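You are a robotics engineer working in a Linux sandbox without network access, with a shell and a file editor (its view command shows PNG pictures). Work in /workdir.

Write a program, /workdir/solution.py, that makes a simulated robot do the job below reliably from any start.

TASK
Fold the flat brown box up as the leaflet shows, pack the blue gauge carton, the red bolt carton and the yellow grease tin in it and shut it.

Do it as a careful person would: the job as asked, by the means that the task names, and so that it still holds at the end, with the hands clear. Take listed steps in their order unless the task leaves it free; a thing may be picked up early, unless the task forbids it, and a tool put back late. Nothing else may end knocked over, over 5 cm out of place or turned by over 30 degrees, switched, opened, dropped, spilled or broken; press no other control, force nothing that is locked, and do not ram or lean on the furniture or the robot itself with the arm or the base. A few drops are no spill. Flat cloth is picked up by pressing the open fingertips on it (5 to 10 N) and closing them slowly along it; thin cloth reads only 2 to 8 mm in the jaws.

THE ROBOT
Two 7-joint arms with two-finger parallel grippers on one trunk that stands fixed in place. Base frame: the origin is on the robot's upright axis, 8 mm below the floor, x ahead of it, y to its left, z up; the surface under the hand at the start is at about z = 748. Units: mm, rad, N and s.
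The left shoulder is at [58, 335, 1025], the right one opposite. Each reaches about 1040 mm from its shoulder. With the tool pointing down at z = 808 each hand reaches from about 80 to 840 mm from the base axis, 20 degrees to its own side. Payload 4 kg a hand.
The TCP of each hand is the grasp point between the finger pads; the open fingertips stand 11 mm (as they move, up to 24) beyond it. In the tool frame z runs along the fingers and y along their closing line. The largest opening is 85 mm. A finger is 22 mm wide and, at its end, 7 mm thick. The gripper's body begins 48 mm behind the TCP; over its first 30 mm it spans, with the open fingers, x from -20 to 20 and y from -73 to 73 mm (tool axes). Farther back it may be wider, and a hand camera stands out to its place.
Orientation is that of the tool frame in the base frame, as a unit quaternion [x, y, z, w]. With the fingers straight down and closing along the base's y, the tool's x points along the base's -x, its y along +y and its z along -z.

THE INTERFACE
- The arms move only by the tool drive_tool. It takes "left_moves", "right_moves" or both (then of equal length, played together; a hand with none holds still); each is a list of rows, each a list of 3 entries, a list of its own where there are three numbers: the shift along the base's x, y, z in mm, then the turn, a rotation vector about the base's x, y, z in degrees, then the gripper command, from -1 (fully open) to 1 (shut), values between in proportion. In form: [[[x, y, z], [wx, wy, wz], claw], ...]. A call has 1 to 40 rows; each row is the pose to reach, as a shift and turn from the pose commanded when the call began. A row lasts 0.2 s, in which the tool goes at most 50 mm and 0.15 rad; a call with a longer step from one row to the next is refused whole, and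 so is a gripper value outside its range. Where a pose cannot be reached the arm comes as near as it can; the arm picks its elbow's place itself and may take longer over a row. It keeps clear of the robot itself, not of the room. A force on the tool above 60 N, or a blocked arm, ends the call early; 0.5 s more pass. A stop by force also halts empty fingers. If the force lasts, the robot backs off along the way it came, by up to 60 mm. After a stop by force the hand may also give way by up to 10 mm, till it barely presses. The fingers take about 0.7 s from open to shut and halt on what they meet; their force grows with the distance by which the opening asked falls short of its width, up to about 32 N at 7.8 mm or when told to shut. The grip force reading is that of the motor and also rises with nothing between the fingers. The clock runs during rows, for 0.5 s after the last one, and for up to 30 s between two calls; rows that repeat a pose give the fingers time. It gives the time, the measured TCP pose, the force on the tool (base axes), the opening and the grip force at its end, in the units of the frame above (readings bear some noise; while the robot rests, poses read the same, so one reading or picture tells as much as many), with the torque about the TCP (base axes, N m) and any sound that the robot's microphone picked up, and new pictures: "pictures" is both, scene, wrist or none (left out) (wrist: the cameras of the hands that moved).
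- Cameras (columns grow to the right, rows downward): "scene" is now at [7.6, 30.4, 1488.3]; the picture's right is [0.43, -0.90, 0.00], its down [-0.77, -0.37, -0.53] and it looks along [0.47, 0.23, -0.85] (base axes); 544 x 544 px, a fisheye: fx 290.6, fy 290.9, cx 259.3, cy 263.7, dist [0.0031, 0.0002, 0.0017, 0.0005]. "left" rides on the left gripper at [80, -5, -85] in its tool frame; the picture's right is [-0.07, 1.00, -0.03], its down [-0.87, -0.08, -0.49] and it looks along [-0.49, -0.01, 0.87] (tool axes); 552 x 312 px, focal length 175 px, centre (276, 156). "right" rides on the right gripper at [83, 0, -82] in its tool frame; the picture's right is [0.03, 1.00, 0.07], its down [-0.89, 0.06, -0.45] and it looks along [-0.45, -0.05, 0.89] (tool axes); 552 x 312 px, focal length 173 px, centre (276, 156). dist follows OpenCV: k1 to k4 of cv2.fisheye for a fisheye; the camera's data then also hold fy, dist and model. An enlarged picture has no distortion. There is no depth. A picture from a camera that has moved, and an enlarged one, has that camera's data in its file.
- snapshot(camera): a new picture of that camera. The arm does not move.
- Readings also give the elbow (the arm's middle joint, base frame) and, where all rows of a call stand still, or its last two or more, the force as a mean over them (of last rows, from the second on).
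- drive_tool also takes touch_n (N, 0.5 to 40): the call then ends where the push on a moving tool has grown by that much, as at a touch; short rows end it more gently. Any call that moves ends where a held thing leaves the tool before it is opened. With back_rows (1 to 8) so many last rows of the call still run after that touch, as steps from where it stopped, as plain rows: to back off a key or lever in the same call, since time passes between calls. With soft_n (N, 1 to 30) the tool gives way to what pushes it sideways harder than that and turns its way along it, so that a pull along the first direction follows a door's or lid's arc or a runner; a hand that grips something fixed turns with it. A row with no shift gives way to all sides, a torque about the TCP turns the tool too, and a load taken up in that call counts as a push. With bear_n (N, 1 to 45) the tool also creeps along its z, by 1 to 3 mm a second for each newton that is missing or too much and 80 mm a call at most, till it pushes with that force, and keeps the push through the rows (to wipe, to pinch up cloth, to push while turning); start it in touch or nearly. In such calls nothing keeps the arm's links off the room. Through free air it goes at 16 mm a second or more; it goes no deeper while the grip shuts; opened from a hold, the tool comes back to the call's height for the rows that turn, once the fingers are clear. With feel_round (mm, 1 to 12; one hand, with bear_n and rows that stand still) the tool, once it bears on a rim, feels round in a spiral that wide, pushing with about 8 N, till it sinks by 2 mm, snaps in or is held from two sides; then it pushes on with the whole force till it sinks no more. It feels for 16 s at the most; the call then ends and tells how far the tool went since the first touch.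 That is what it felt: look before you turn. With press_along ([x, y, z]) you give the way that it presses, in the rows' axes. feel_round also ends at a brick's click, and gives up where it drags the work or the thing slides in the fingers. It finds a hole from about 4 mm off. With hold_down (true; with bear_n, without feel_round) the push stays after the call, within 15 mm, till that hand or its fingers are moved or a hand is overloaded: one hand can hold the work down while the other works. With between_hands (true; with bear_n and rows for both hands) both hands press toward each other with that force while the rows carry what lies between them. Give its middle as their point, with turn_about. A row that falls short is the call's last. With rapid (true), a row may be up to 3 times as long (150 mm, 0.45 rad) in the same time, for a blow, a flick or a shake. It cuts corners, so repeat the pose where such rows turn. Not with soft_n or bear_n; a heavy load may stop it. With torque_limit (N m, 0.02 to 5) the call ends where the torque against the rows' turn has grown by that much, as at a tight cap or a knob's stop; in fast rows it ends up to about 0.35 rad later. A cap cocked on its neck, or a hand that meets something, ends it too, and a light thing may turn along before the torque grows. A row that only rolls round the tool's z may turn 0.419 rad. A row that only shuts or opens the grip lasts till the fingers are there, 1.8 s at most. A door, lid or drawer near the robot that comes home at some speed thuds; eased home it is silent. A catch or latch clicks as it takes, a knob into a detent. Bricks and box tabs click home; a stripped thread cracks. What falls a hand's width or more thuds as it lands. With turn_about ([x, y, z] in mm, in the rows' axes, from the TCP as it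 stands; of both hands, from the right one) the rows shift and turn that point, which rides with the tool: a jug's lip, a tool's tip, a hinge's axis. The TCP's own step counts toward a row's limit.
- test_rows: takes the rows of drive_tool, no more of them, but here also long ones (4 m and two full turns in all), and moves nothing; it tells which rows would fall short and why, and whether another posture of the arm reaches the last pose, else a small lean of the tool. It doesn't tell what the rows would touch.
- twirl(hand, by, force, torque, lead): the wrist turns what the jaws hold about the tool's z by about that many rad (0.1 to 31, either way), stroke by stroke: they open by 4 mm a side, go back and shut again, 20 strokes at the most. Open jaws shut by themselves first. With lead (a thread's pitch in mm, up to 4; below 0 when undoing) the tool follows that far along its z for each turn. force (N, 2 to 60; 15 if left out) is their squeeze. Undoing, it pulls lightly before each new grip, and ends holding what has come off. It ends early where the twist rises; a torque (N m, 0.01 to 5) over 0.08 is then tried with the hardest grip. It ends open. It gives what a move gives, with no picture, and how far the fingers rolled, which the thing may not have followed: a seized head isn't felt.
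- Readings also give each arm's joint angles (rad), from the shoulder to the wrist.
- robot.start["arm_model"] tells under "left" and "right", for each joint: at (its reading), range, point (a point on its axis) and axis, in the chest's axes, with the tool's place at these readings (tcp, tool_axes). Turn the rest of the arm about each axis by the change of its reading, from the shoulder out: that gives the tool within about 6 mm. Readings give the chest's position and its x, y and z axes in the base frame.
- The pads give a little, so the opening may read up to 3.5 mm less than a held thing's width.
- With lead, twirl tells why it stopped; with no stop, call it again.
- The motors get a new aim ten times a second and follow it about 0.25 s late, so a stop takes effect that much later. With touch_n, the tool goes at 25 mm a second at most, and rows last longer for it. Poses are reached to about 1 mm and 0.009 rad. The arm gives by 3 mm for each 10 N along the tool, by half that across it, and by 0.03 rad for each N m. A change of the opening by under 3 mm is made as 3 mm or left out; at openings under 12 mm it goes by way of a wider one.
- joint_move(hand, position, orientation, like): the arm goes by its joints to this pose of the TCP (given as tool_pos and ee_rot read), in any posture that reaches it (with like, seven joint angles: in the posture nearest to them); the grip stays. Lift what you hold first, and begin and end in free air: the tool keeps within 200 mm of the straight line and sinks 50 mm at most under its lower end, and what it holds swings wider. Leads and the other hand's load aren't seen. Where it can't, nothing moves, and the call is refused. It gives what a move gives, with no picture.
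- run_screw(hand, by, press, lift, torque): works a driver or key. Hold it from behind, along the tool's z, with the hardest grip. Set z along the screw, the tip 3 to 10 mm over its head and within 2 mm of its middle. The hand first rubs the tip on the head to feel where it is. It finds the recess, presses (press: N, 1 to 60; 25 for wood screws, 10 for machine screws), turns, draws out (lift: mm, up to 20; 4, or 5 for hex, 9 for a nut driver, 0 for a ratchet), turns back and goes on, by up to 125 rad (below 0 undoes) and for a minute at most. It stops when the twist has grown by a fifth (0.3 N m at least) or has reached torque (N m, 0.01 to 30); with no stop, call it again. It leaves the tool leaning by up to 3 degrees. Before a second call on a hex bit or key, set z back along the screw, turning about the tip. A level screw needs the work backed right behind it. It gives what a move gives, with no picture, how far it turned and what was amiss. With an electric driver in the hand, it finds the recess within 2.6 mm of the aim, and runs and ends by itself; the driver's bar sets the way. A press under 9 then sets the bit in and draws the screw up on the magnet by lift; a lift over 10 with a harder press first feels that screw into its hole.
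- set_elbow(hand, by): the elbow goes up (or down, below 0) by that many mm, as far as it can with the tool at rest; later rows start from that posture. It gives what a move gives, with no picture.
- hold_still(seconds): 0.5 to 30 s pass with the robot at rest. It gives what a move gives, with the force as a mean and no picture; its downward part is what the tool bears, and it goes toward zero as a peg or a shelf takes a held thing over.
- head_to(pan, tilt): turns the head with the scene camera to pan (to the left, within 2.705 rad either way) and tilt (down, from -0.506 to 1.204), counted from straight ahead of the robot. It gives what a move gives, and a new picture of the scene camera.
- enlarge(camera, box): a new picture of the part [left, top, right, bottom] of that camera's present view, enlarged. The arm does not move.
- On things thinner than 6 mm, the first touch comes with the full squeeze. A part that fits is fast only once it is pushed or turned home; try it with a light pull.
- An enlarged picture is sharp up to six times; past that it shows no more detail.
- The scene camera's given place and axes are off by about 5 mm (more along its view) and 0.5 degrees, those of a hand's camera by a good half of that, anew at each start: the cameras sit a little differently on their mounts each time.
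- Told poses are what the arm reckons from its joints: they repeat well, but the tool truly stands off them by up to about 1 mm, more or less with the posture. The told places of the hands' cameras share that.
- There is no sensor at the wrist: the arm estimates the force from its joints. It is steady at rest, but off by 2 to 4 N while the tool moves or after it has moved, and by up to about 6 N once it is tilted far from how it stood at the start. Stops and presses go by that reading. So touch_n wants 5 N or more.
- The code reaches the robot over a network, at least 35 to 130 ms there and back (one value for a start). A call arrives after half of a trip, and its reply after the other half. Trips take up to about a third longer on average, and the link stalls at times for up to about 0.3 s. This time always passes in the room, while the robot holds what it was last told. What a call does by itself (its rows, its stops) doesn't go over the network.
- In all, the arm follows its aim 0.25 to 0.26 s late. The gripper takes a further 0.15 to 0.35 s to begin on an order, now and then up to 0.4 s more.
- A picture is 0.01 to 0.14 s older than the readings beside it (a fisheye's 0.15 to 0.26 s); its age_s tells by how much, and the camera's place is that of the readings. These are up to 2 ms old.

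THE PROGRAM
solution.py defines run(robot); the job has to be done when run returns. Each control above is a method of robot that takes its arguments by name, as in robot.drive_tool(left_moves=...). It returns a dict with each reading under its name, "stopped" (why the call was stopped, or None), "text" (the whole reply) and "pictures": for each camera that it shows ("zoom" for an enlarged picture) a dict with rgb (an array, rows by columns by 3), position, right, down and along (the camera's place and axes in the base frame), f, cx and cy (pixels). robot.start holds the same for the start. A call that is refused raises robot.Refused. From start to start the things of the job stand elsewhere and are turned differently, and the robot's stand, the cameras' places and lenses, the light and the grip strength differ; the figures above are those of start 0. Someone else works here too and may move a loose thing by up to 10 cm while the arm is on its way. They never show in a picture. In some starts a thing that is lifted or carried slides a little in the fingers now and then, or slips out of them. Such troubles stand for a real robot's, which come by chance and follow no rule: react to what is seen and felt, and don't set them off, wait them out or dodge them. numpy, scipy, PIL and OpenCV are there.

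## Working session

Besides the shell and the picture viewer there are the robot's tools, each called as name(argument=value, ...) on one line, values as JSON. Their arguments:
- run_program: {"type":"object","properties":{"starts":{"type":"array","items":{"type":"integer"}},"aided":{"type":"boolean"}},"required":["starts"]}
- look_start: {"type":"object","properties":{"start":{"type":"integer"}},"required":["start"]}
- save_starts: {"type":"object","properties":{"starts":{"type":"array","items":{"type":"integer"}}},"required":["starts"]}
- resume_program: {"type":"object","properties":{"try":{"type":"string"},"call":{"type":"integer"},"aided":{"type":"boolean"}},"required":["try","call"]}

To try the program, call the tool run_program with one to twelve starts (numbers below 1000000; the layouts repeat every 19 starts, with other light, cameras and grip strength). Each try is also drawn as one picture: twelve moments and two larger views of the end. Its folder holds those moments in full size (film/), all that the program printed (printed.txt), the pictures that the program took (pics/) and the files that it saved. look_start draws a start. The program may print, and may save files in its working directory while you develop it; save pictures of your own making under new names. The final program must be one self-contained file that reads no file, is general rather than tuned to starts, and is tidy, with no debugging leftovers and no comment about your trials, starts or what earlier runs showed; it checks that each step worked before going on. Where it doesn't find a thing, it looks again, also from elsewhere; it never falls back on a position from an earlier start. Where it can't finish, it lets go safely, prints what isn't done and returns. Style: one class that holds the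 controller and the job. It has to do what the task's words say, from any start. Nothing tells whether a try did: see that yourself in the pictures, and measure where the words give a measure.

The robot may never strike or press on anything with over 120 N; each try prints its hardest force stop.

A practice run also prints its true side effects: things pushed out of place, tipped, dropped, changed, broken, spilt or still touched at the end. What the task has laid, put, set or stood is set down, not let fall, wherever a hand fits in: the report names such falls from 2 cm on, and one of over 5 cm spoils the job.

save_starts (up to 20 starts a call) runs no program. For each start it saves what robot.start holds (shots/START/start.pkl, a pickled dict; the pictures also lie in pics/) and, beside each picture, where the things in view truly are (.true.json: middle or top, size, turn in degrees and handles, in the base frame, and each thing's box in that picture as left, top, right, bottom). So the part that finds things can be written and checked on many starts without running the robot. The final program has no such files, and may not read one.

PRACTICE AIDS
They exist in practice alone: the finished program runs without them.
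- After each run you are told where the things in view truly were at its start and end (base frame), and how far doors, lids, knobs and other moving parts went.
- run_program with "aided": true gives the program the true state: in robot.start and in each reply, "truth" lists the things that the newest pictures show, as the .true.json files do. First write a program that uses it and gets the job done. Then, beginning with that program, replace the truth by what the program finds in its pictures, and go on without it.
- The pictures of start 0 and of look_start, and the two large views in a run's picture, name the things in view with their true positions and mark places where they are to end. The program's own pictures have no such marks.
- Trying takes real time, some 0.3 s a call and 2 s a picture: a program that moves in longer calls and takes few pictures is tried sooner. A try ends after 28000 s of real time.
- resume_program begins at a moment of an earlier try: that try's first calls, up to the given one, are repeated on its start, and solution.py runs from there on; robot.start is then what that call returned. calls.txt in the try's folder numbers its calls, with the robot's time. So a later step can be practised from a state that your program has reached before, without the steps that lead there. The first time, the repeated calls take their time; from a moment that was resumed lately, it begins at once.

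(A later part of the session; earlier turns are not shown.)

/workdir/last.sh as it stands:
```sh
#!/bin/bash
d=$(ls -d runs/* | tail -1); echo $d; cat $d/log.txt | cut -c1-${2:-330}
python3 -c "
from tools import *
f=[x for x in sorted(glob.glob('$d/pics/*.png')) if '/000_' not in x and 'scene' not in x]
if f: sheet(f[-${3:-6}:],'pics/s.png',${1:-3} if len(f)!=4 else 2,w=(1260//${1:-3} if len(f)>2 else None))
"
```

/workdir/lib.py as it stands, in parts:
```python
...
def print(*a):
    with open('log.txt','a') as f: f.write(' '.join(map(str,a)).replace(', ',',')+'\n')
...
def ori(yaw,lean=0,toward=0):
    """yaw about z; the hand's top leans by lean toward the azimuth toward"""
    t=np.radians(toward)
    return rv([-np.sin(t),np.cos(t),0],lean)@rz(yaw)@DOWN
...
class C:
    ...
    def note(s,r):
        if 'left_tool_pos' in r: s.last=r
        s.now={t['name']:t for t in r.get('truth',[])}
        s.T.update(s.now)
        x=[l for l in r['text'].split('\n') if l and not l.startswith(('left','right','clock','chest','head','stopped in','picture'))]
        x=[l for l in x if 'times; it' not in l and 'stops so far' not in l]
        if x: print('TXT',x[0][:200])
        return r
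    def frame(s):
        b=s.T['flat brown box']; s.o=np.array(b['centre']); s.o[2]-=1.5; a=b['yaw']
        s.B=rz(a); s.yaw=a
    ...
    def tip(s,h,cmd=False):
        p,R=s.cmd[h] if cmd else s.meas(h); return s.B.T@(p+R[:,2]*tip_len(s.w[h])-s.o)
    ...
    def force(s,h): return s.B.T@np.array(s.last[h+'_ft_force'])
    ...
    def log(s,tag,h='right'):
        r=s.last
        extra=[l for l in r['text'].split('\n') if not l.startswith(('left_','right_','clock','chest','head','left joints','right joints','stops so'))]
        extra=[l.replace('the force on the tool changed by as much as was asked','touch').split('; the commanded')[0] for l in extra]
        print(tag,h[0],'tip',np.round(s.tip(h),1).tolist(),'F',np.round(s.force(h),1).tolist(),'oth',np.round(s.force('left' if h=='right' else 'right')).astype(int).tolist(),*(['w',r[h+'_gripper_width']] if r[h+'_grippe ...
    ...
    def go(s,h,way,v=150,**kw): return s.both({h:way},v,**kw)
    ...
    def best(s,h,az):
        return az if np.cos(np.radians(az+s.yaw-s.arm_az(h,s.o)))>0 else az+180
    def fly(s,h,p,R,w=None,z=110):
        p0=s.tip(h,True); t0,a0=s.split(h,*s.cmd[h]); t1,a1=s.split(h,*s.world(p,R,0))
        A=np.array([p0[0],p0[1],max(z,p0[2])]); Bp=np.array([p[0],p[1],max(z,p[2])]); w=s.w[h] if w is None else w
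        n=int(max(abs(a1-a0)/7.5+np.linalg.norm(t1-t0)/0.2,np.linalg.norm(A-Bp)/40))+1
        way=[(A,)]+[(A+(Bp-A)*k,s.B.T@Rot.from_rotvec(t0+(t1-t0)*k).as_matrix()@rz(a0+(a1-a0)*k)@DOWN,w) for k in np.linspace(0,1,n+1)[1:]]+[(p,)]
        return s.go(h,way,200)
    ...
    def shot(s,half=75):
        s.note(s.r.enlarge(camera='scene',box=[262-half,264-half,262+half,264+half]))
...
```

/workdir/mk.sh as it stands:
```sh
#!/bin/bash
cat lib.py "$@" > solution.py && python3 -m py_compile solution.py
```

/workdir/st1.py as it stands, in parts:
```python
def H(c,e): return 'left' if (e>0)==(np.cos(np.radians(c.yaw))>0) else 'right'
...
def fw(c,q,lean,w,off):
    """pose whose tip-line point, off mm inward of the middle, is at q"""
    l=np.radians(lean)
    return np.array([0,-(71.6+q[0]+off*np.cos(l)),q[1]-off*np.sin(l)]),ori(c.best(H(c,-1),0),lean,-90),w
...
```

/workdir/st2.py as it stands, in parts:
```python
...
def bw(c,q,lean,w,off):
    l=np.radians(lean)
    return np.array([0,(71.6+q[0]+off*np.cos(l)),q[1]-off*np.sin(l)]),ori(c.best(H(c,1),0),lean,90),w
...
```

```bash
cd /workdir && ./last.sh 3 190
```

```text
runs/023_start5
a l tip [-0.6,115.9,149.5] F [1.5,-0.5,-0.7] oth [1,0,1] Ls=89 Rs=89 RFe=90 F=90 T=81 I=98 B=65 Lid=13 Lw=87 Rw=87 Fl=87 box=[443,7,737],-5,0 
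b l tip [-0.5,110.7,22.5] F [1.2,-2.1,-0.6] oth [1,0,0] LBe=85 RBe=85 B=46 Lid=10 box=[443,6,737],-5,0 
c l tip [-0.3,76.6,33.5] F [2.8,2.0,0.8] oth [1,-2,0] LBe=89 RBe=89 B=82 
r17,62 l tip [-0.0,83.9,41.2] F [2.3,-0.7,-2.1] oth [1,-1,0] w 20.0 LFe=90 B=79 box=[444,10,746],-5,6 
r14,62 l tip [-0.1,74.3,59.0] F [1.3,3.4,-0.6] oth [1,-3,-1] w 50.5 LFe=91 RFe=91 LBe=90 RBe=90 B=90 box=[444,14,762],-5,19 
r2,58 l tip [2.2,55.5,79.7] F [1.3,12.4,5.5] oth [0,-11,-6] w 84.4 F=91 box=[445,10,778],-6,32 
r2,48 l tip [2.9,52.2,78.8] F [2.0,17.9,10.3] oth [1,-18,-8] w 83.2 LBe=95 RBe=95 B=91 box=[446,5,773],-6,31 
r2,41 l tip [3.8,50.9,77.2] F [0.9,25.3,15.3] oth [1,-21,-6] w 81.5 LBe=117 RBe=117 B=92 box=[446,3,770],-6,28 
r2,34 l tip [4.0,51.1,72.1] F [1.1,28.6,18.0] oth [1,-24,-3] w 80.0 LBe=125 RBe=125 Lid=11 box=[446,1,766],-6,24 
r2,27 l tip [4.8,50.6,67.3] F [-0.0,33.3,20.4] oth [0,-27,0] w 78.9 Ls=88 Rs=88 LBe=152 RBe=152 Lid=27 box=[447,-1,763],-6,21 
flap r tip [18.0,-119.3,30.1] F [-1.6,-9.9,-1.3] oth [1,11,4] Ls=89 Rs=89 LBe=118 RBe=118 Lid=11 box=[451,-23,760],0,19 stopped in row 11 (right hand): the arm was blocked (hand on something
r2,22 l tip [6.2,52.8,60.0] F [0.2,14.9,5.8] oth [0,-11,1] w 83.2 LBe=114 RBe=114 Lid=14 box=[452,-26,756],0,16 
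r2,17 l tip [6.4,53.5,55.7] F [0.6,18.5,7.0] oth [0,-14,2] w 82.9 LBe=115 RBe=115 Lid=25 box=[452,-29,752],0,12 
home l tip [4.2,42.8,50.8] F [-2.1,-0.1,8.5] oth [1,-4,0] w 85.3 LBe=89 RBe=89 F=90 B=87 Lid=77 Fl=80 box=[439,-43,756],-6,16 
rel l tip [3.7,141.0,140.4] F [-0.2,-0.6,1.4] oth [1,0,0] w 85.3 LFe=90 RFe=90 Lid=44 Fl=79 box=[438,-42,737],-5,0 
```

View /workdir/pics/s.png

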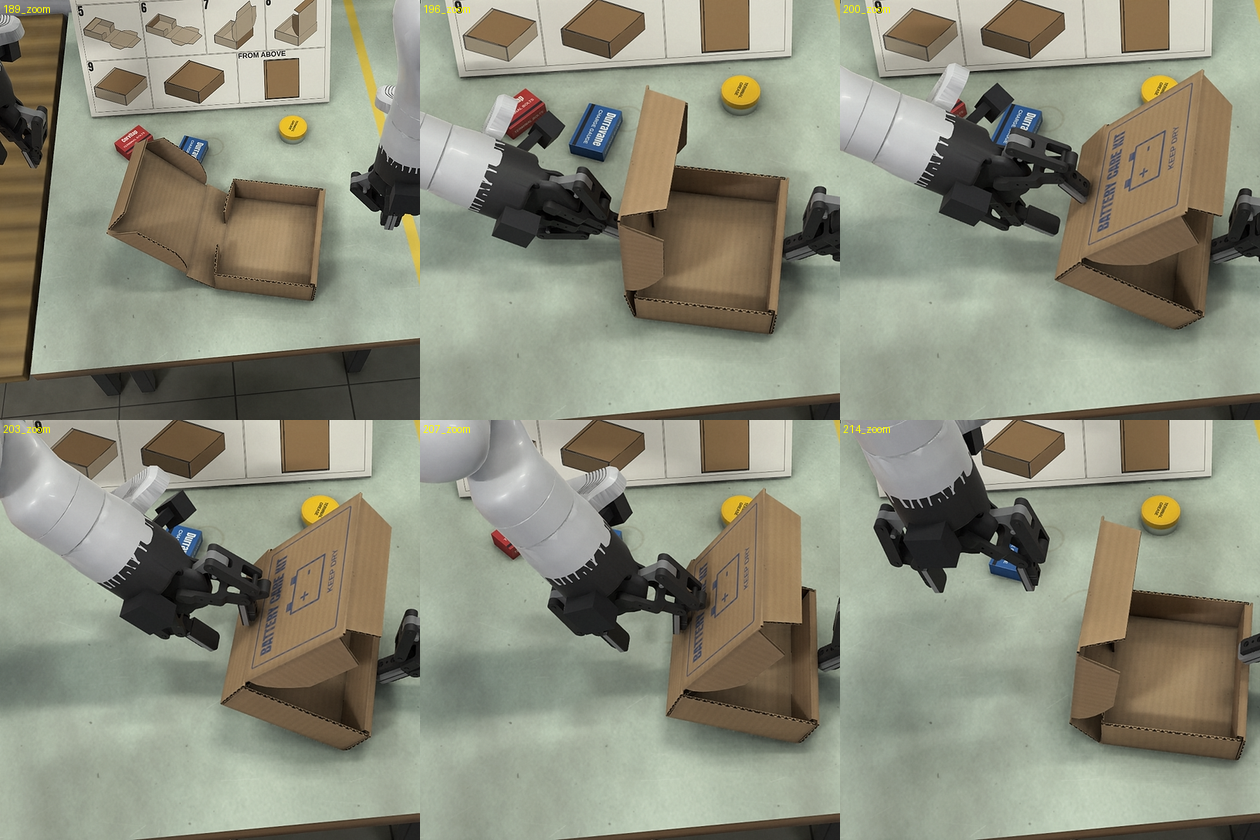

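```bash
cd /workdir && cat > e9.py <<'E'
def shut(c):
    h=H(c,1); g=H(c,-1); L=50; G=dict(touch_n=8)
    c.fly(g,*fw(c,[-3,56],25,9,4.5)); c.go(g,[fw(c,[-3,42],25,9,4.5)],v=8,touch_n=5); c.log('rim',g)
    c.go(g,[(c.tip(g,True)-[0,0,6],)],v=10); c.log('rim',g)
    inner=lambda q,l=L: bw(c,q,l,0,7); pol=lambda r,a:np.array([r*np.cos(np.radians(a)),r*np.sin(np.radians(a))])
    lid=lambda r,a:[0,48.6]+pol(r,a)+pol(1.5,a-90)
    c.fly(h,*inner([180,55]),z=160)
    c.go(h,[inner(pol(160,a)) for a in range(20,76,11)]+[inner(lid(85,90))],v=80); c.log('a',h)
    for r,a in((75,105),(75,120),(78,132),(81,142),(84,150),(87,156),(90,161),(92,166),(94,171)):
        r=c.go(h,[inner(lid(r,a))],v=25,**G); c.log(f'l{a}',h)
        if a in(132,150,161,171): c.shot(60)
        if r['stopped'] or np.linalg.norm(c.force(h))>12: c.shot(60); break
    c.go(g,[fw(c,[3,58],25,9,4.5),fw(c,[60,90],25,9,4.5)],v=40); c.log('off',g)
    c.go(h,[inner(lid(110,174),30),inner(lid(115,183),20)]+[(None,)]*25,v=25); c.log('home',h)
    c.go(h,[inner(lid(115,160),20),inner([100,130])]); c.log('rel',h); c.shot(60)
    c.r.hold_still(seconds=20); c.shot(60); c.log('end',h)
def run(robot):
    c=C(robot); c.shot(100); c.frame(); shut(c)
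E
./mk.sh st1.py st2.py e9.py
```

```text
(no output)
```

resume_program(try="022_start5", call=148, aided=true)

```text
start 5: the program ran to its end; ended at 457 s after 21 calls; force stops 0; side effects: none; picture: runs/024_start5/film.png
truly, at the start (base frame, mm): flat brown box middle [443.0, 21.0, 737.0], turned -5.0 degrees; blue gauge carton middle [602.0, 150.0, 745.0], turned 166.0 degrees; flat brown box inside top [443.0, 22.0, 738.0], turned -5.0 degrees; red bolt carton middle [627.0, 244.0, 746.0], turned -40.0 degrees; yellow grease tin middle [667.0, -22.0, 746.0], turned 161.0 degrees; flat brown box lid flap middle [466.0, 290.0, 737.0], turned to 0.0 degrees (shut 90.0, open 0.0); flat brown box right lid wing middle [553.0, 200.0, 737.0], turned to 0.0 degrees (shut 90.0, open 0.0); flat brown box lid middle [459.0, 205.0, 737.0], turned to -0.0 degrees (shut 90.0, open 0.0); flat brown box wall top middle [433.0, -101.0, 737.0], turned to -0.0 degrees (shut 90.0, open 0.0); flat brown box front wall middle [435.0, -74.0, 737.0], turned to -0.0 degrees (shut 90.0, open 0.0); flat brown box inner wall middle [431.0, -128.0, 737.0], turned to 0.0 degrees (shut 90.0, open 0.0); flat brown box right front ear middle [540.0, -85.0, 737.0], turned to -0.0 degrees (shut 90.0, open 0.0); flat brown box right back ear middle [556.0, 106.0, 737.0], turned to 0.0 degrees (shut 90.0, open 0.0); flat brown box left lid wing middle [364.0, 216.0, 737.0], turned to 0.0 degrees (shut 90.0, open 0.0); flat brown box back wall middle [451.0, 116.0, 737.0], turned to -0.0 degrees (shut 90.0, open 0.0); flat brown box left front ear middle [330.0, -68.0, 737.0], turned to -0.0 degrees (shut 90.0, open 0.0)
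truly, at the end (base frame, mm): flat brown box middle [441.0, -28.0, 737.0], turned -5.0 degrees; blue gauge carton middle [604.0, 149.0, 745.0], turned 165.0 degrees; flat brown box inside top [441.0, -27.0, 738.0], turned -5.0 degrees; red bolt carton middle [627.0, 244.0, 746.0], turned -40.0 degrees; yellow grease tin middle [667.0, -22.0, 746.0], turned 161.0 degrees; flat brown box wall top middle [435.0, -97.0, 784.0], turned to 81.4 degrees (shut 90.0, open 0.0); flat brown box front wall middle [434.0, -100.0, 761.0], turned to 89.5 degrees (shut 90.0, open 0.0); flat brown box inner wall middle [435.0, -93.0, 762.0], turned to 97.6 degrees (shut 90.0, open 0.0); flat brown box left front ear middle [382.0, -92.0, 761.0], turned to 89.6 degrees (shut 90.0, open 0.0); flat brown box lid middle [449.0, 59.0, 839.0], turned to 50.8 degrees (shut 90.0, open 0.0); flat brown box left side middle [359.0, -21.0, 761.0], turned to 89.0 degrees (shut 90.0, open 0.0); flat brown box right side middle [523.0, -36.0, 761.0], turned to 89.0 degrees (shut 90.0, open 0.0); flat brown box lid flap middle [446.0, 32.0, 917.0], turned to 33.2 degrees (shut 90.0, open 0.0); flat brown box left lid wing middle [370.0, 48.0, 838.0], turned to 87.3 degrees (shut 90.0, open 0.0); flat brown box right lid wing middle [525.0, 34.0, 838.0], turned to 87.2 degrees (shut 90.0, open 0.0); flat brown box back wall middle [449.0, 58.0, 755.0], turned to 51.0 degrees (shut 90.0, open 0.0)
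truly, parts that move: flat brown box lid flap turns from 90 (shut) to 0 (open) degrees: 0 at the start, 0 to 87.5 on the way, 33.2 at the end; flat brown box right lid wing turns from 90 (shut) to 0 (open) degrees: 0 at the start, 0 to 87.5 on the way, 87.2 at the end; flat brown box lid turns from 90 (shut) to 0 (open) degrees: -0 at the start, -0 to 87.5 on the way, 50.8 at the end; flat brown box wall top turns from 90 (shut) to 0 (open) degrees: -0 at the start, -0 to 81.4 on the way, 81.4 at the end; flat brown box front wall turns from 90 (shut) to 0 (open) degrees: -0 at the start, -0 to 90.3 on the way, 89.5 at the end; flat brown box inner wall turns from 90 (shut) to 0 (open) degrees: 0 at the start, 0 to 98.3 on the way, 97.6 at the end; flat brown box right front ear turns from 90 (shut) to 0 (open) degrees: -0 at the start, -0 to -0 on the way, -0 at the end; flat brown box right back ear turns from 90 (shut) to 0 (open) degrees: 0 at the start, 0 to 90.1 on the way, 90 at the end
```

```bash
cd /workdir && ./last.sh 3 190
```

```text
runs/024_start5
rim r tip [0.4,-73.2,47.4] F [0.0,0.0,1.6] oth [0,-1,2] w 9.9 Ls=89 Rs=89 LFe=90 LBe=84 RBe=84 F=90 T=81 I=98 B=36 Lid=7 Fl=87 box=[443,9,737],-5,0 stopped in row 6 (right hand): touch
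rim r tip [0.6,-72.1,46.9] F [-0.6,-1.7,11.9] oth [0,-1,2] w 9.9  
a l tip [-0.2,77.9,129.8] F [0.9,-1.7,0.5] oth [0,-1,12] LFe=91 B=79 Lid=16 Lw=87 Rw=87 
l105 l tip [-0.0,58.1,117.4] F [1.2,1.1,0.1] oth [0,-1,12] LBe=89 RBe=89 B=88 Lid=17 
l120 l tip [-0.1,39.5,110.1] F [2.0,1.7,-0.8] oth [0,-1,12] LBe=90 RBe=90 B=90 Lid=28 
l132 l tip [-0.4,25.0,103.1] F [2.3,1.3,1.1] oth [0,-1,12] B=91 Lid=40 
l142 l tip [-0.5,13.2,95.3] F [0.6,1.4,-0.1] oth [0,-1,12] B=90 Lid=51 
l150 l tip [-0.4,3.8,87.6] F [1.7,1.6,0.9] oth [0,-1,12] Lid=61 
l156 l tip [-0.5,3.3,87.2] F [1.3,1.7,1.0] oth [0,-1,2] LFe=90 Fl=88 stopped in row 2 (left hand): touch
off r tip [0.3,-134.1,93.3] F [0.0,0.7,0.4] oth [1,2,0] w 9.9 F=89 Fl=87 
home l tip [1.4,-36.4,51.4] F [-0.9,6.7,18.2] oth [0,1,1] F=90 B=91 Lid=88 Lw=88 Rw=88 Fl=10 box=[443,-22,737],-5,0 
rel l tip [0.8,175.1,124.4] F [1.4,-0.4,-0.1] oth [1,0,1] B=51 Lid=51 Lw=87 Rw=87 Fl=33 box=[441,-28,737],-5,0 
end l tip [0.8,175.1,124.4] F [1.4,-0.4,-0.1] oth [1,0,1]  
```

View /workdir/pics/s.png

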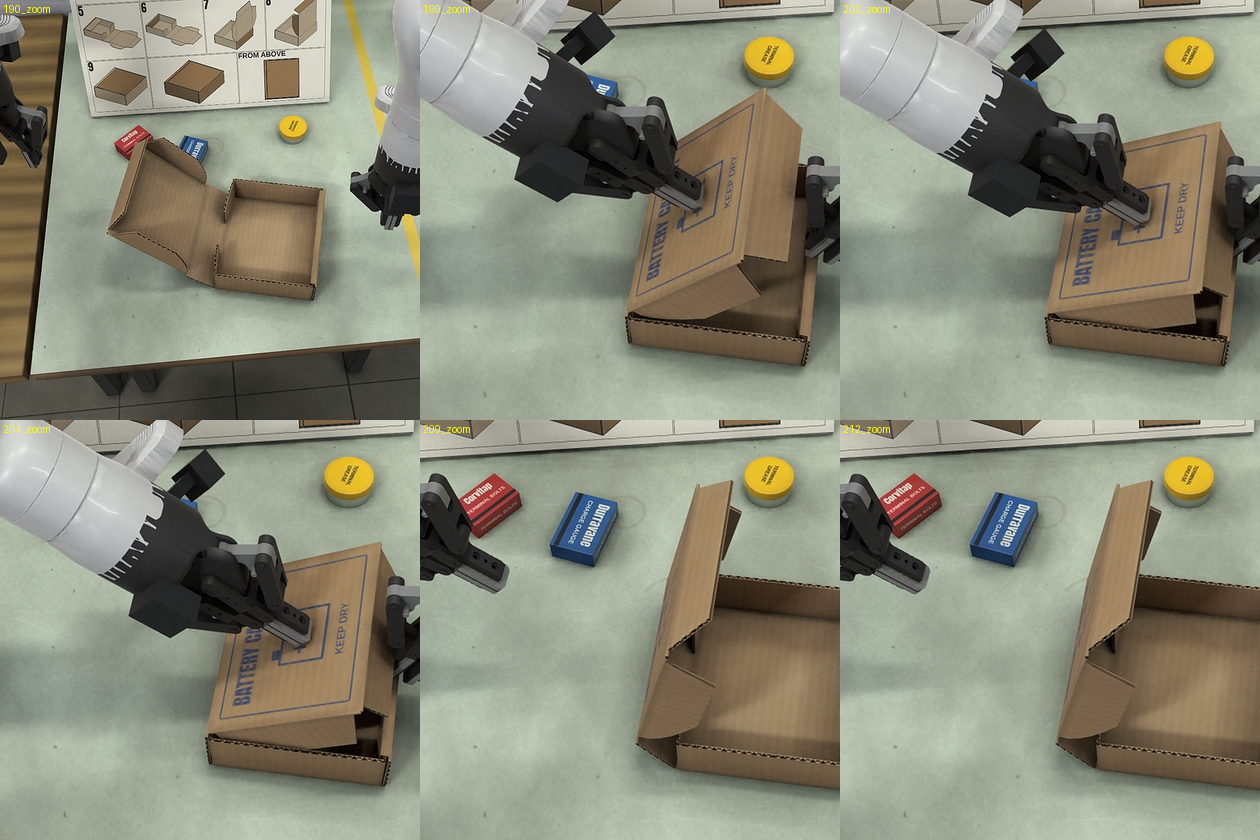

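```bash
cd /workdir && python3 - <<'E'
s=open('e9.py').read()
s=s.replace("(84,150),(87,156),(90,161),(92,166),(94,171)","(84,150),(85,153),(87,156),(88,159),(90,161),(92,166),(94,171)").replace("v=25,**G","v=25")
s=s.replace("c.shot(60); break","c.shot(60); return")
open('e9.py','w').write(s)
E
./mk.sh st1.py st2.py e9.py
```

```text
(no output)
```

resume_program(try="022_start5", call=148, aided=true)

```text
start 5: the program ran to its end; ended at 422 s after 16 calls; force stops 0; side effects: kit box roll is still touched; kit box lid is still touched; kit box flap is still touched; picture: runs/025_start5/film.png
truly, at the start (base frame, mm): flat brown box middle [443.0, 21.0, 737.0], turned -5.0 degrees; blue gauge carton middle [602.0, 150.0, 745.0], turned 166.0 degrees; flat brown box inside top [443.0, 22.0, 738.0], turned -5.0 degrees; red bolt carton middle [627.0, 244.0, 746.0], turned -40.0 degrees; yellow grease tin middle [667.0, -22.0, 746.0], turned 161.0 degrees; flat brown box lid flap middle [466.0, 290.0, 737.0], turned to 0.0 degrees (shut 90.0, open 0.0); flat brown box right lid wing middle [553.0, 200.0, 737.0], turned to 0.0 degrees (shut 90.0, open 0.0); flat brown box lid middle [459.0, 205.0, 737.0], turned to -0.0 degrees (shut 90.0, open 0.0); flat brown box wall top middle [433.0, -101.0, 737.0], turned to -0.0 degrees (shut 90.0, open 0.0); flat brown box front wall middle [435.0, -74.0, 737.0], turned to -0.0 degrees (shut 90.0, open 0.0); flat brown box inner wall middle [431.0, -128.0, 737.0], turned to 0.0 degrees (shut 90.0, open 0.0); flat brown box right front ear middle [540.0, -85.0, 737.0], turned to -0.0 degrees (shut 90.0, open 0.0); flat brown box right back ear middle [556.0, 106.0, 737.0], turned to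 0.0 degrees (shut 90.0, open 0.0); flat brown box left lid wing middle [364.0, 216.0, 737.0], turned to 0.0 degrees (shut 90.0, open 0.0); flat brown box back wall middle [451.0, 116.0, 737.0], turned to -0.0 degrees (shut 90.0, open 0.0); flat brown box left front ear middle [330.0, -68.0, 737.0], turned to -0.0 degrees (shut 90.0, open 0.0)
truly, at the end (base frame, mm): flat brown box middle [444.0, 8.0, 737.0], turned -5.0 degrees; blue gauge carton middle [604.0, 149.0, 745.0], turned 165.0 degrees; red bolt carton middle [627.0, 244.0, 746.0], turned -40.0 degrees; yellow grease tin middle [667.0, -22.0, 746.0], turned 161.0 degrees; flat brown box lid middle [446.0, 20.0, 816.0], turned to 60.8 degrees (shut 90.0, open 0.0); flat brown box wall top middle [438.0, -61.0, 784.0], turned to 81.4 degrees (shut 90.0, open 0.0); flat brown box lid flap middle [439.0, -48.0, 831.0], turned to 87.5 degrees (shut 90.0, open 0.0); flat brown box front wall middle [438.0, -64.0, 761.0], turned to 89.5 degrees (shut 90.0, open 0.0); flat brown box inner wall middle [438.0, -57.0, 762.0], turned to 97.6 degrees (shut 90.0, open 0.0); flat brown box left front ear middle [385.0, -55.0, 761.0], turned to 89.8 degrees (shut 90.0, open 0.0); flat brown box left lid wing middle [367.0, 16.0, 802.0], turned to 87.3 degrees (shut 90.0, open 0.0); flat brown box right lid wing middle [522.0, 2.0, 802.0], turned to 87.2 degrees (shut 90.0, open 0.0); flat brown box back wall middle [451.0, 79.0, 761.0], turned to 90.6 degrees (shut 90.0, open 0.0); flat brown box left back ear middle [395.0, 81.0, 761.0], turned to 90.2 degrees (shut 90.0, open 0.0); flat brown box right back ear middle [506.0, 70.0, 761.0], turned to 90.2 degrees (shut 90.0, open 0.0); flat brown box left side middle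 [363.0, 15.0, 761.0], turned to 88.7 degrees (shut 90.0, open 0.0)
truly, parts that move: flat brown box lid flap turns from 90 (shut) to 0 (open) degrees: 0 at the start, 0 to 87.5 on the way, 87.5 at the end; flat brown box right lid wing turns from 90 (shut) to 0 (open) degrees: 0 at the start, 0 to 87.2 on the way, 87.2 at the end; flat brown box lid turns from 90 (shut) to 0 (open) degrees: -0 at the start, -0 to 60.8 on the way, 60.8 at the end; flat brown box wall top turns from 90 (shut) to 0 (open) degrees: -0 at the start, -0 to 81.4 on the way, 81.4 at the end; flat brown box front wall turns from 90 (shut) to 0 (open) degrees: -0 at the start, -0 to 90 on the way, 89.5 at the end; flat brown box inner wall turns from 90 (shut) to 0 (open) degrees: 0 at the start, 0 to 98.3 on the way, 97.6 at the end; flat brown box right front ear turns from 90 (shut) to 0 (open) degrees: -0 at the start, -0 to -0 on the way, -0 at the end; flat brown box right back ear turns from 90 (shut) to 0 (open) degrees: 0 at the start, 0 to 90.2 on the way, 90.2 at the end
```

```bash
cd /workdir && ./last.sh 3 190 3 | tail -n +8
```

```text
l142 l tip [-0.3,13.0,95.1] F [1.0,1.8,-0.6] oth [-2,0,12] B=90 Lid=52 box=[444,9,737],-5,0 
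l150 l tip [-0.4,4.1,87.6] F [1.9,1.4,0.9] oth [-2,0,12] Lid=60 
l153 l tip [-0.6,3.3,86.7] F [-0.6,7.5,6.3] oth [-2,-1,12] B=91 Lid=61 
l156 l tip [0.4,2.1,86.6] F [-0.8,12.8,11.2] oth [-1,-3,11] Fl=88 box=[444,8,737],-5,0 
```

View /workdir/pics/s.png

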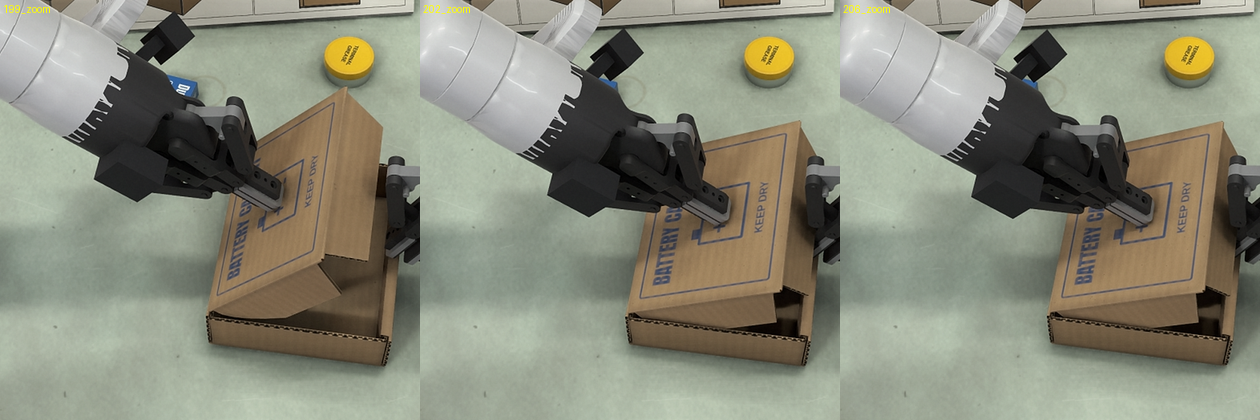

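```bash
cd /workdir && cat > e9.py <<'E'
def pack(c):
    for n,h,xy,az in(('blue gauge carton','left',(-34,20),90),('red bolt carton','left',(33,29),0),('yellow grease tin','right',(32,-25),90)):
        t=c.T[n]; p=c.B.T@(np.array(t['centre'])-c.o); p[2]=8; w=t['size'][1]
        c.fly(h,p,ori(c.best(h,t['yaw']-c.yaw)),w+25,z=190); f0=c.force(h)
        for k in (8,5,2,-1,-4):
            r=c.go(h,[(None,None,w+k),(None,)]); print(w+k,r[h+'_gripper_width'],r[h+'_gripper_force'])
        c.go(h,[(p+[0,0,60],)]); r=c.note(c.r.hold_still(seconds=1)); c.log('lift',h)
        c.fly(h,[*xy,20],ori(c.best(h,az)),z=190); r=c.note(c.r.hold_still(seconds=1)); c.log('over',h)
        c.go(h,[([*xy,5],)],v=10,touch_n=5); c.log('set',h); c.go(h,[(None,None,w+8)]); c.go(h,[([*xy,190],)]); c.note(c.r.hold_still(seconds=1)); c.log('up',h)
        if n[0]!='b': c.fly(h,[0,280 if h=='left' else -170,190],ori(0)); c.shot()
def shut(c):
    h=H(c,1); g=H(c,-1); L=50
    c.fly(g,*fw(c,[-3,56],25,9,4.5)); c.go(g,[fw(c,[-3,42],25,9,4.5)],v=8,touch_n=5); c.log('rim',g)
    c.go(g,[(c.tip(g,True)-[0,0,6],)],v=10)
    inner=lambda q,l=L: bw(c,q,l,0,7); pol=lambda r,a:np.array([r*np.cos(np.radians(a)),r*np.sin(np.radians(a))])
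    lid=lambda r,a:[0,48.6]+pol(r,a)+pol(1.5+max(0,14*np.sin(np.radians(a+L-180))),a-90)
    c.fly(h,*inner([180,55]),z=190)
    c.go(h,[inner(pol(160,a)) for a in range(20,76,11)]+[inner(lid(85,90))],v=80); c.log('a',h)
    c.go(h,[inner(lid(r,a)) for r,a in((75,105),(75,120),(78,132),(81,142),(84,147))],v=40); c.log('b',h)
    c.go(g,[fw(c,[3,58],25,9,4.5),fw(c,[14,68],45,0,7)],v=40); c.log('off',g)
    c.go(h,[inner(lid(88,159))],v=25); c.log('c',h); c.shot(60)
    c.go(g,[fw(c,[-15,70],45,0,7)],v=25); c.log('flap',g); c.shot(60)
    for r,a in((90,164),(92,168)):
        r=c.go(h,[inner(lid(r,a))],v=25); c.log(f'l{a}',h)
        if r['stopped'] or np.linalg.norm(c.force(h))>12: c.shot(60); return
    c.go(g,[fw(c,[60,90],45,0,7)],v=80); c.log('off',g); c.shot(60)
    L=20; c.go(h,[inner(lid(110,172),20),inner(lid(115,183),20)]+[(None,)]*25,v=25); c.log('home',h)
    c.go(h,[inner(lid(115,160),20),inner([100,130])]); c.log('rel',h)
    c.r.hold_still(seconds=20); c.shot(60); c.log('end',h)
def run(robot):
    c=C(robot); c.shot(100); c.frame(); pack(c); c.frame(); shut(c)
E
./mk.sh st1.py st2.py e9.py
```

```text
(no output)
```

resume_program(try="022_start5", call=148, aided=true)

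```text
start 5: the program ran to its end; ended at 540 s after 66 calls; force stops 0; side effects: none; picture: runs/026_start5/film.png
truly, at the start (base frame, mm): flat brown box middle [443.0, 21.0, 737.0], turned -5.0 degrees; blue gauge carton middle [602.0, 150.0, 745.0], turned 166.0 degrees; flat brown box inside top [443.0, 22.0, 738.0], turned -5.0 degrees; red bolt carton middle [627.0, 244.0, 746.0], turned -40.0 degrees; yellow grease tin middle [667.0, -22.0, 746.0], turned 161.0 degrees; flat brown box lid flap middle [466.0, 290.0, 737.0], turned to 0.0 degrees (shut 90.0, open 0.0); flat brown box right lid wing middle [553.0, 200.0, 737.0], turned to 0.0 degrees (shut 90.0, open 0.0); flat brown box lid middle [459.0, 205.0, 737.0], turned to -0.0 degrees (shut 90.0, open 0.0); flat brown box wall top middle [433.0, -101.0, 737.0], turned to -0.0 degrees (shut 90.0, open 0.0); flat brown box front wall middle [435.0, -74.0, 737.0], turned to -0.0 degrees (shut 90.0, open 0.0); flat brown box inner wall middle [431.0, -128.0, 737.0], turned to 0.0 degrees (shut 90.0, open 0.0); flat brown box right front ear middle [540.0, -85.0, 737.0], turned to -0.0 degrees (shut 90.0, open 0.0); flat brown box right back ear middle [556.0, 106.0, 737.0], turned to 0.0 degrees (shut 90.0, open 0.0); flat brown box left lid wing middle [364.0, 216.0, 737.0], turned to 0.0 degrees (shut 90.0, open 0.0); flat brown box back wall middle [451.0, 116.0, 737.0], turned to -0.0 degrees (shut 90.0, open 0.0); flat brown box left front ear middle [330.0, -68.0, 737.0], turned to -0.0 degrees (shut 90.0, open 0.0)
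truly, at the end (base frame, mm): flat brown box middle [444.0, 1.0, 737.0], turned -5.0 degrees; blue gauge carton middle [411.0, 23.0, 748.0], turned 85.0 degrees; flat brown box inside top [444.0, 2.0, 738.0], turned -5.0 degrees; red bolt carton middle [479.0, 28.0, 749.0], turned -5.0 degrees; yellow grease tin middle [473.0, -26.0, 749.0], turned -95.0 degrees; flat brown box wall top middle [438.0, -68.0, 785.0], turned to 80.8 degrees (shut 90.0, open 0.0); flat brown box front wall middle [438.0, -71.0, 761.0], turned to 89.5 degrees (shut 90.0, open 0.0); flat brown box inner wall middle [438.0, -64.0, 762.0], turned to 98.2 degrees (shut 90.0, open 0.0); flat brown box left front ear middle [385.0, -63.0, 761.0], turned to 89.6 degrees (shut 90.0, open 0.0); flat brown box lid middle [451.0, 84.0, 838.0], turned to 53.6 degrees (shut 90.0, open 0.0); flat brown box lid flap middle [448.0, 48.0, 898.0], turned to 87.4 degrees (shut 90.0, open 0.0); flat brown box left lid wing middle [372.0, 73.0, 836.0], turned to 87.3 degrees (shut 90.0, open 0.0); flat brown box right lid wing middle [527.0, 59.0, 836.0], turned to 87.2 degrees (shut 90.0, open 0.0); flat brown box back wall middle [451.0, 87.0, 755.0], turned to 51.6 degrees (shut 90.0, open 0.0); flat brown box left side middle [362.0, 8.0, 761.0], turned to 89.3 degrees (shut 90.0, open 0.0); flat brown box left back ear middle [395.0, 75.0, 761.0], turned to 86.5 degrees (shut 90.0, open 0.0)
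truly, parts that move: flat brown box lid flap turns from 90 (shut) to 0 (open) degrees: 0 at the start, 0 to 126.5 on the way, 87.4 at the end; flat brown box right lid wing turns from 90 (shut) to 0 (open) degrees: 0 at the start, 0 to 87.7 on the way, 87.2 at the end; flat brown box lid turns from 90 (shut) to 0 (open) degrees: -0 at the start, -0 to 91.1 on the way, 53.6 at the end; flat brown box wall top turns from 90 (shut) to 0 (open) degrees: -0 at the start, -0 to 80.8 on the way, 80.8 at the end; flat brown box front wall turns from 90 (shut) to 0 (open) degrees: -0 at the start, -0 to 90.5 on the way, 89.5 at the end; flat brown box inner wall turns from 90 (shut) to 0 (open) degrees: 0 at the start, 0 to 98.3 on the way, 98.2 at the end; flat brown box right front ear turns from 90 (shut) to 0 (open) degrees: -0 at the start, -0 to -0 on the way, -0 at the end; flat brown box right back ear turns from 90 (shut) to 0 (open) degrees: 0 at the start, 0 to 90.1 on the way, 90 at the end
```

```bash
cd /workdir && ./last.sh 3 150 6 | tr '\n' '|'
```

```text
runs/026_start5|50.0 50.5 0.1|47.0 47.3 0.1|44.0 44.4 0.0|41.0 42.0 3.6|38.0 41.2 27.5|lift l tip [147.8,152.7,69.3] F [-0.5,-1.3,1.1] oth [0,0,0] w 41.2 Rs=89 LFe=90 RBe=84 F=90 T=81 I=98 B=36 Lid=7 Rw=87 Fl=87 box=[443,9,737],-5,0 |over l tip [-33.9,19.3,21.3] F [-0.2,-1.5,2.7] oth [0,0,0] w 41.2 Ls=89 LBe=84 Lw=87 |set l tip [-34.0,19.1,12.1] F [-2.1,-0.9,3.1] oth [0,0,0] w 41.2  stopped in row 8 (left hand): touch|up l tip [-34.3,20.1,189.2] F [0.5,-1.7,0.6] oth [0,0,0] w 50.5  |44.0 44.4 0.0|41.0 41.2 0.1|38.0 38.3 0.1|35.0 35.7 2.5|32.0 35.1 27.9|lift l tip [162.7,251.0,67.0] F [-0.0,-0.6,-0.3] oth [0,0,0] w 35.1  |over l tip [32.5,29.3,19.2] F [-0.7,-1.1,0.8] oth [0,0,0] w 35.1  |set l tip [32.8,29.8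,10.1] F [-1.6,-1.5,2.3] oth [0,0,0] w 35.1  stopped in row 8 (left hand): touch|up l tip [32.6,28.8,190.1] F [-1.0,-2.2,1.0] oth [0,0,0] w 44.4  |55.0 55.7 0.0|52.0 52.5 0.1|49.0 49.6 0.1|46.0 47.3 3.4|43.0 47.3 33.2|lift r tip [225.0,-12.3,67.7] F [0.2,0.1,-0.5] oth [0,-2,1] w 47.3  |over r tip [30.8,-25.3,19.6] F [-0.0,0.1,-2.0] oth [0,-2,1] w 47.3  |set r tip [31.7,-25.3,9.7] F [-1.0,0.4,-0.2] oth [0,-2,1] w 47.3  stopped in row 8 (right hand): touch|up r tip [31.6,-25.9,189.9] F [-0.1,0.4,-0.7] oth [0,-2,1] w 56.0  |rim r tip [-0.2,-73.5,47.3] F [0.3,-0.1,1.7] oth [0,-2,2] w 9.3  stopped in row 8 (right hand): touch|a l tip [-1.5,77.2,128.1] F [2.3,0.0,-0.9] oth [-1,-1,12] LFe=91 B=79 Lid=16 |b l tip [-0.8,8.9,93.7] F [1.2,1.8,0.9] oth [-1,-1,12] LBe=90 RBe=90 B=90 Lid=55 |off r tip [-0.2,-89.9,62.9] F [0.1,0.5,0.0] oth [1,2,1] LFe=90 Lid=54 |c l tip [-0.8,-2.7,82.3] F [1.8,-2.1,1.5] oth [0,1,0] Lid=65 box=[443,4,737],-5,0 |flap r tip [0.4,-61.2,64.9] F [0.3,-1.3,-0.3] oth [1,-3,3] Lid=64 Fl=110 |l164 l tip [0.3,-5.8,78.2] F [1.5,2.4,3.7] oth [1,-2,-1] Lid=69 Fl=113 |l168 l tip [0.8,-9.8,75.1] F [1.1,4.0,5.6] oth [1,-3,-3] Lid=71 Fl=126 box=[444,1,737],-5,0 |off r tip [-0.4,-136.5,84.9] F [1.0,1.3,0.4] oth [3,0,1] Lid=74 Fl=98 |home l tip [-0.1,-36.9,47.3] F [1.3,-1.7,3.5] oth [1,2,1] Lid=91 Lw=88 Rw=88 Fl=89 |rel l tip [-0.2,174.8,124.1] F [1.0,-1.1,-1.9] oth [0,0,0] LBe=86 B=52 Lid=54 Lw=87 Rw=87 Fl=87 |end l tip [-0.2,174.8,124.1] F [1.0,-1.1,-1.9] oth [0,0,0]  |
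```

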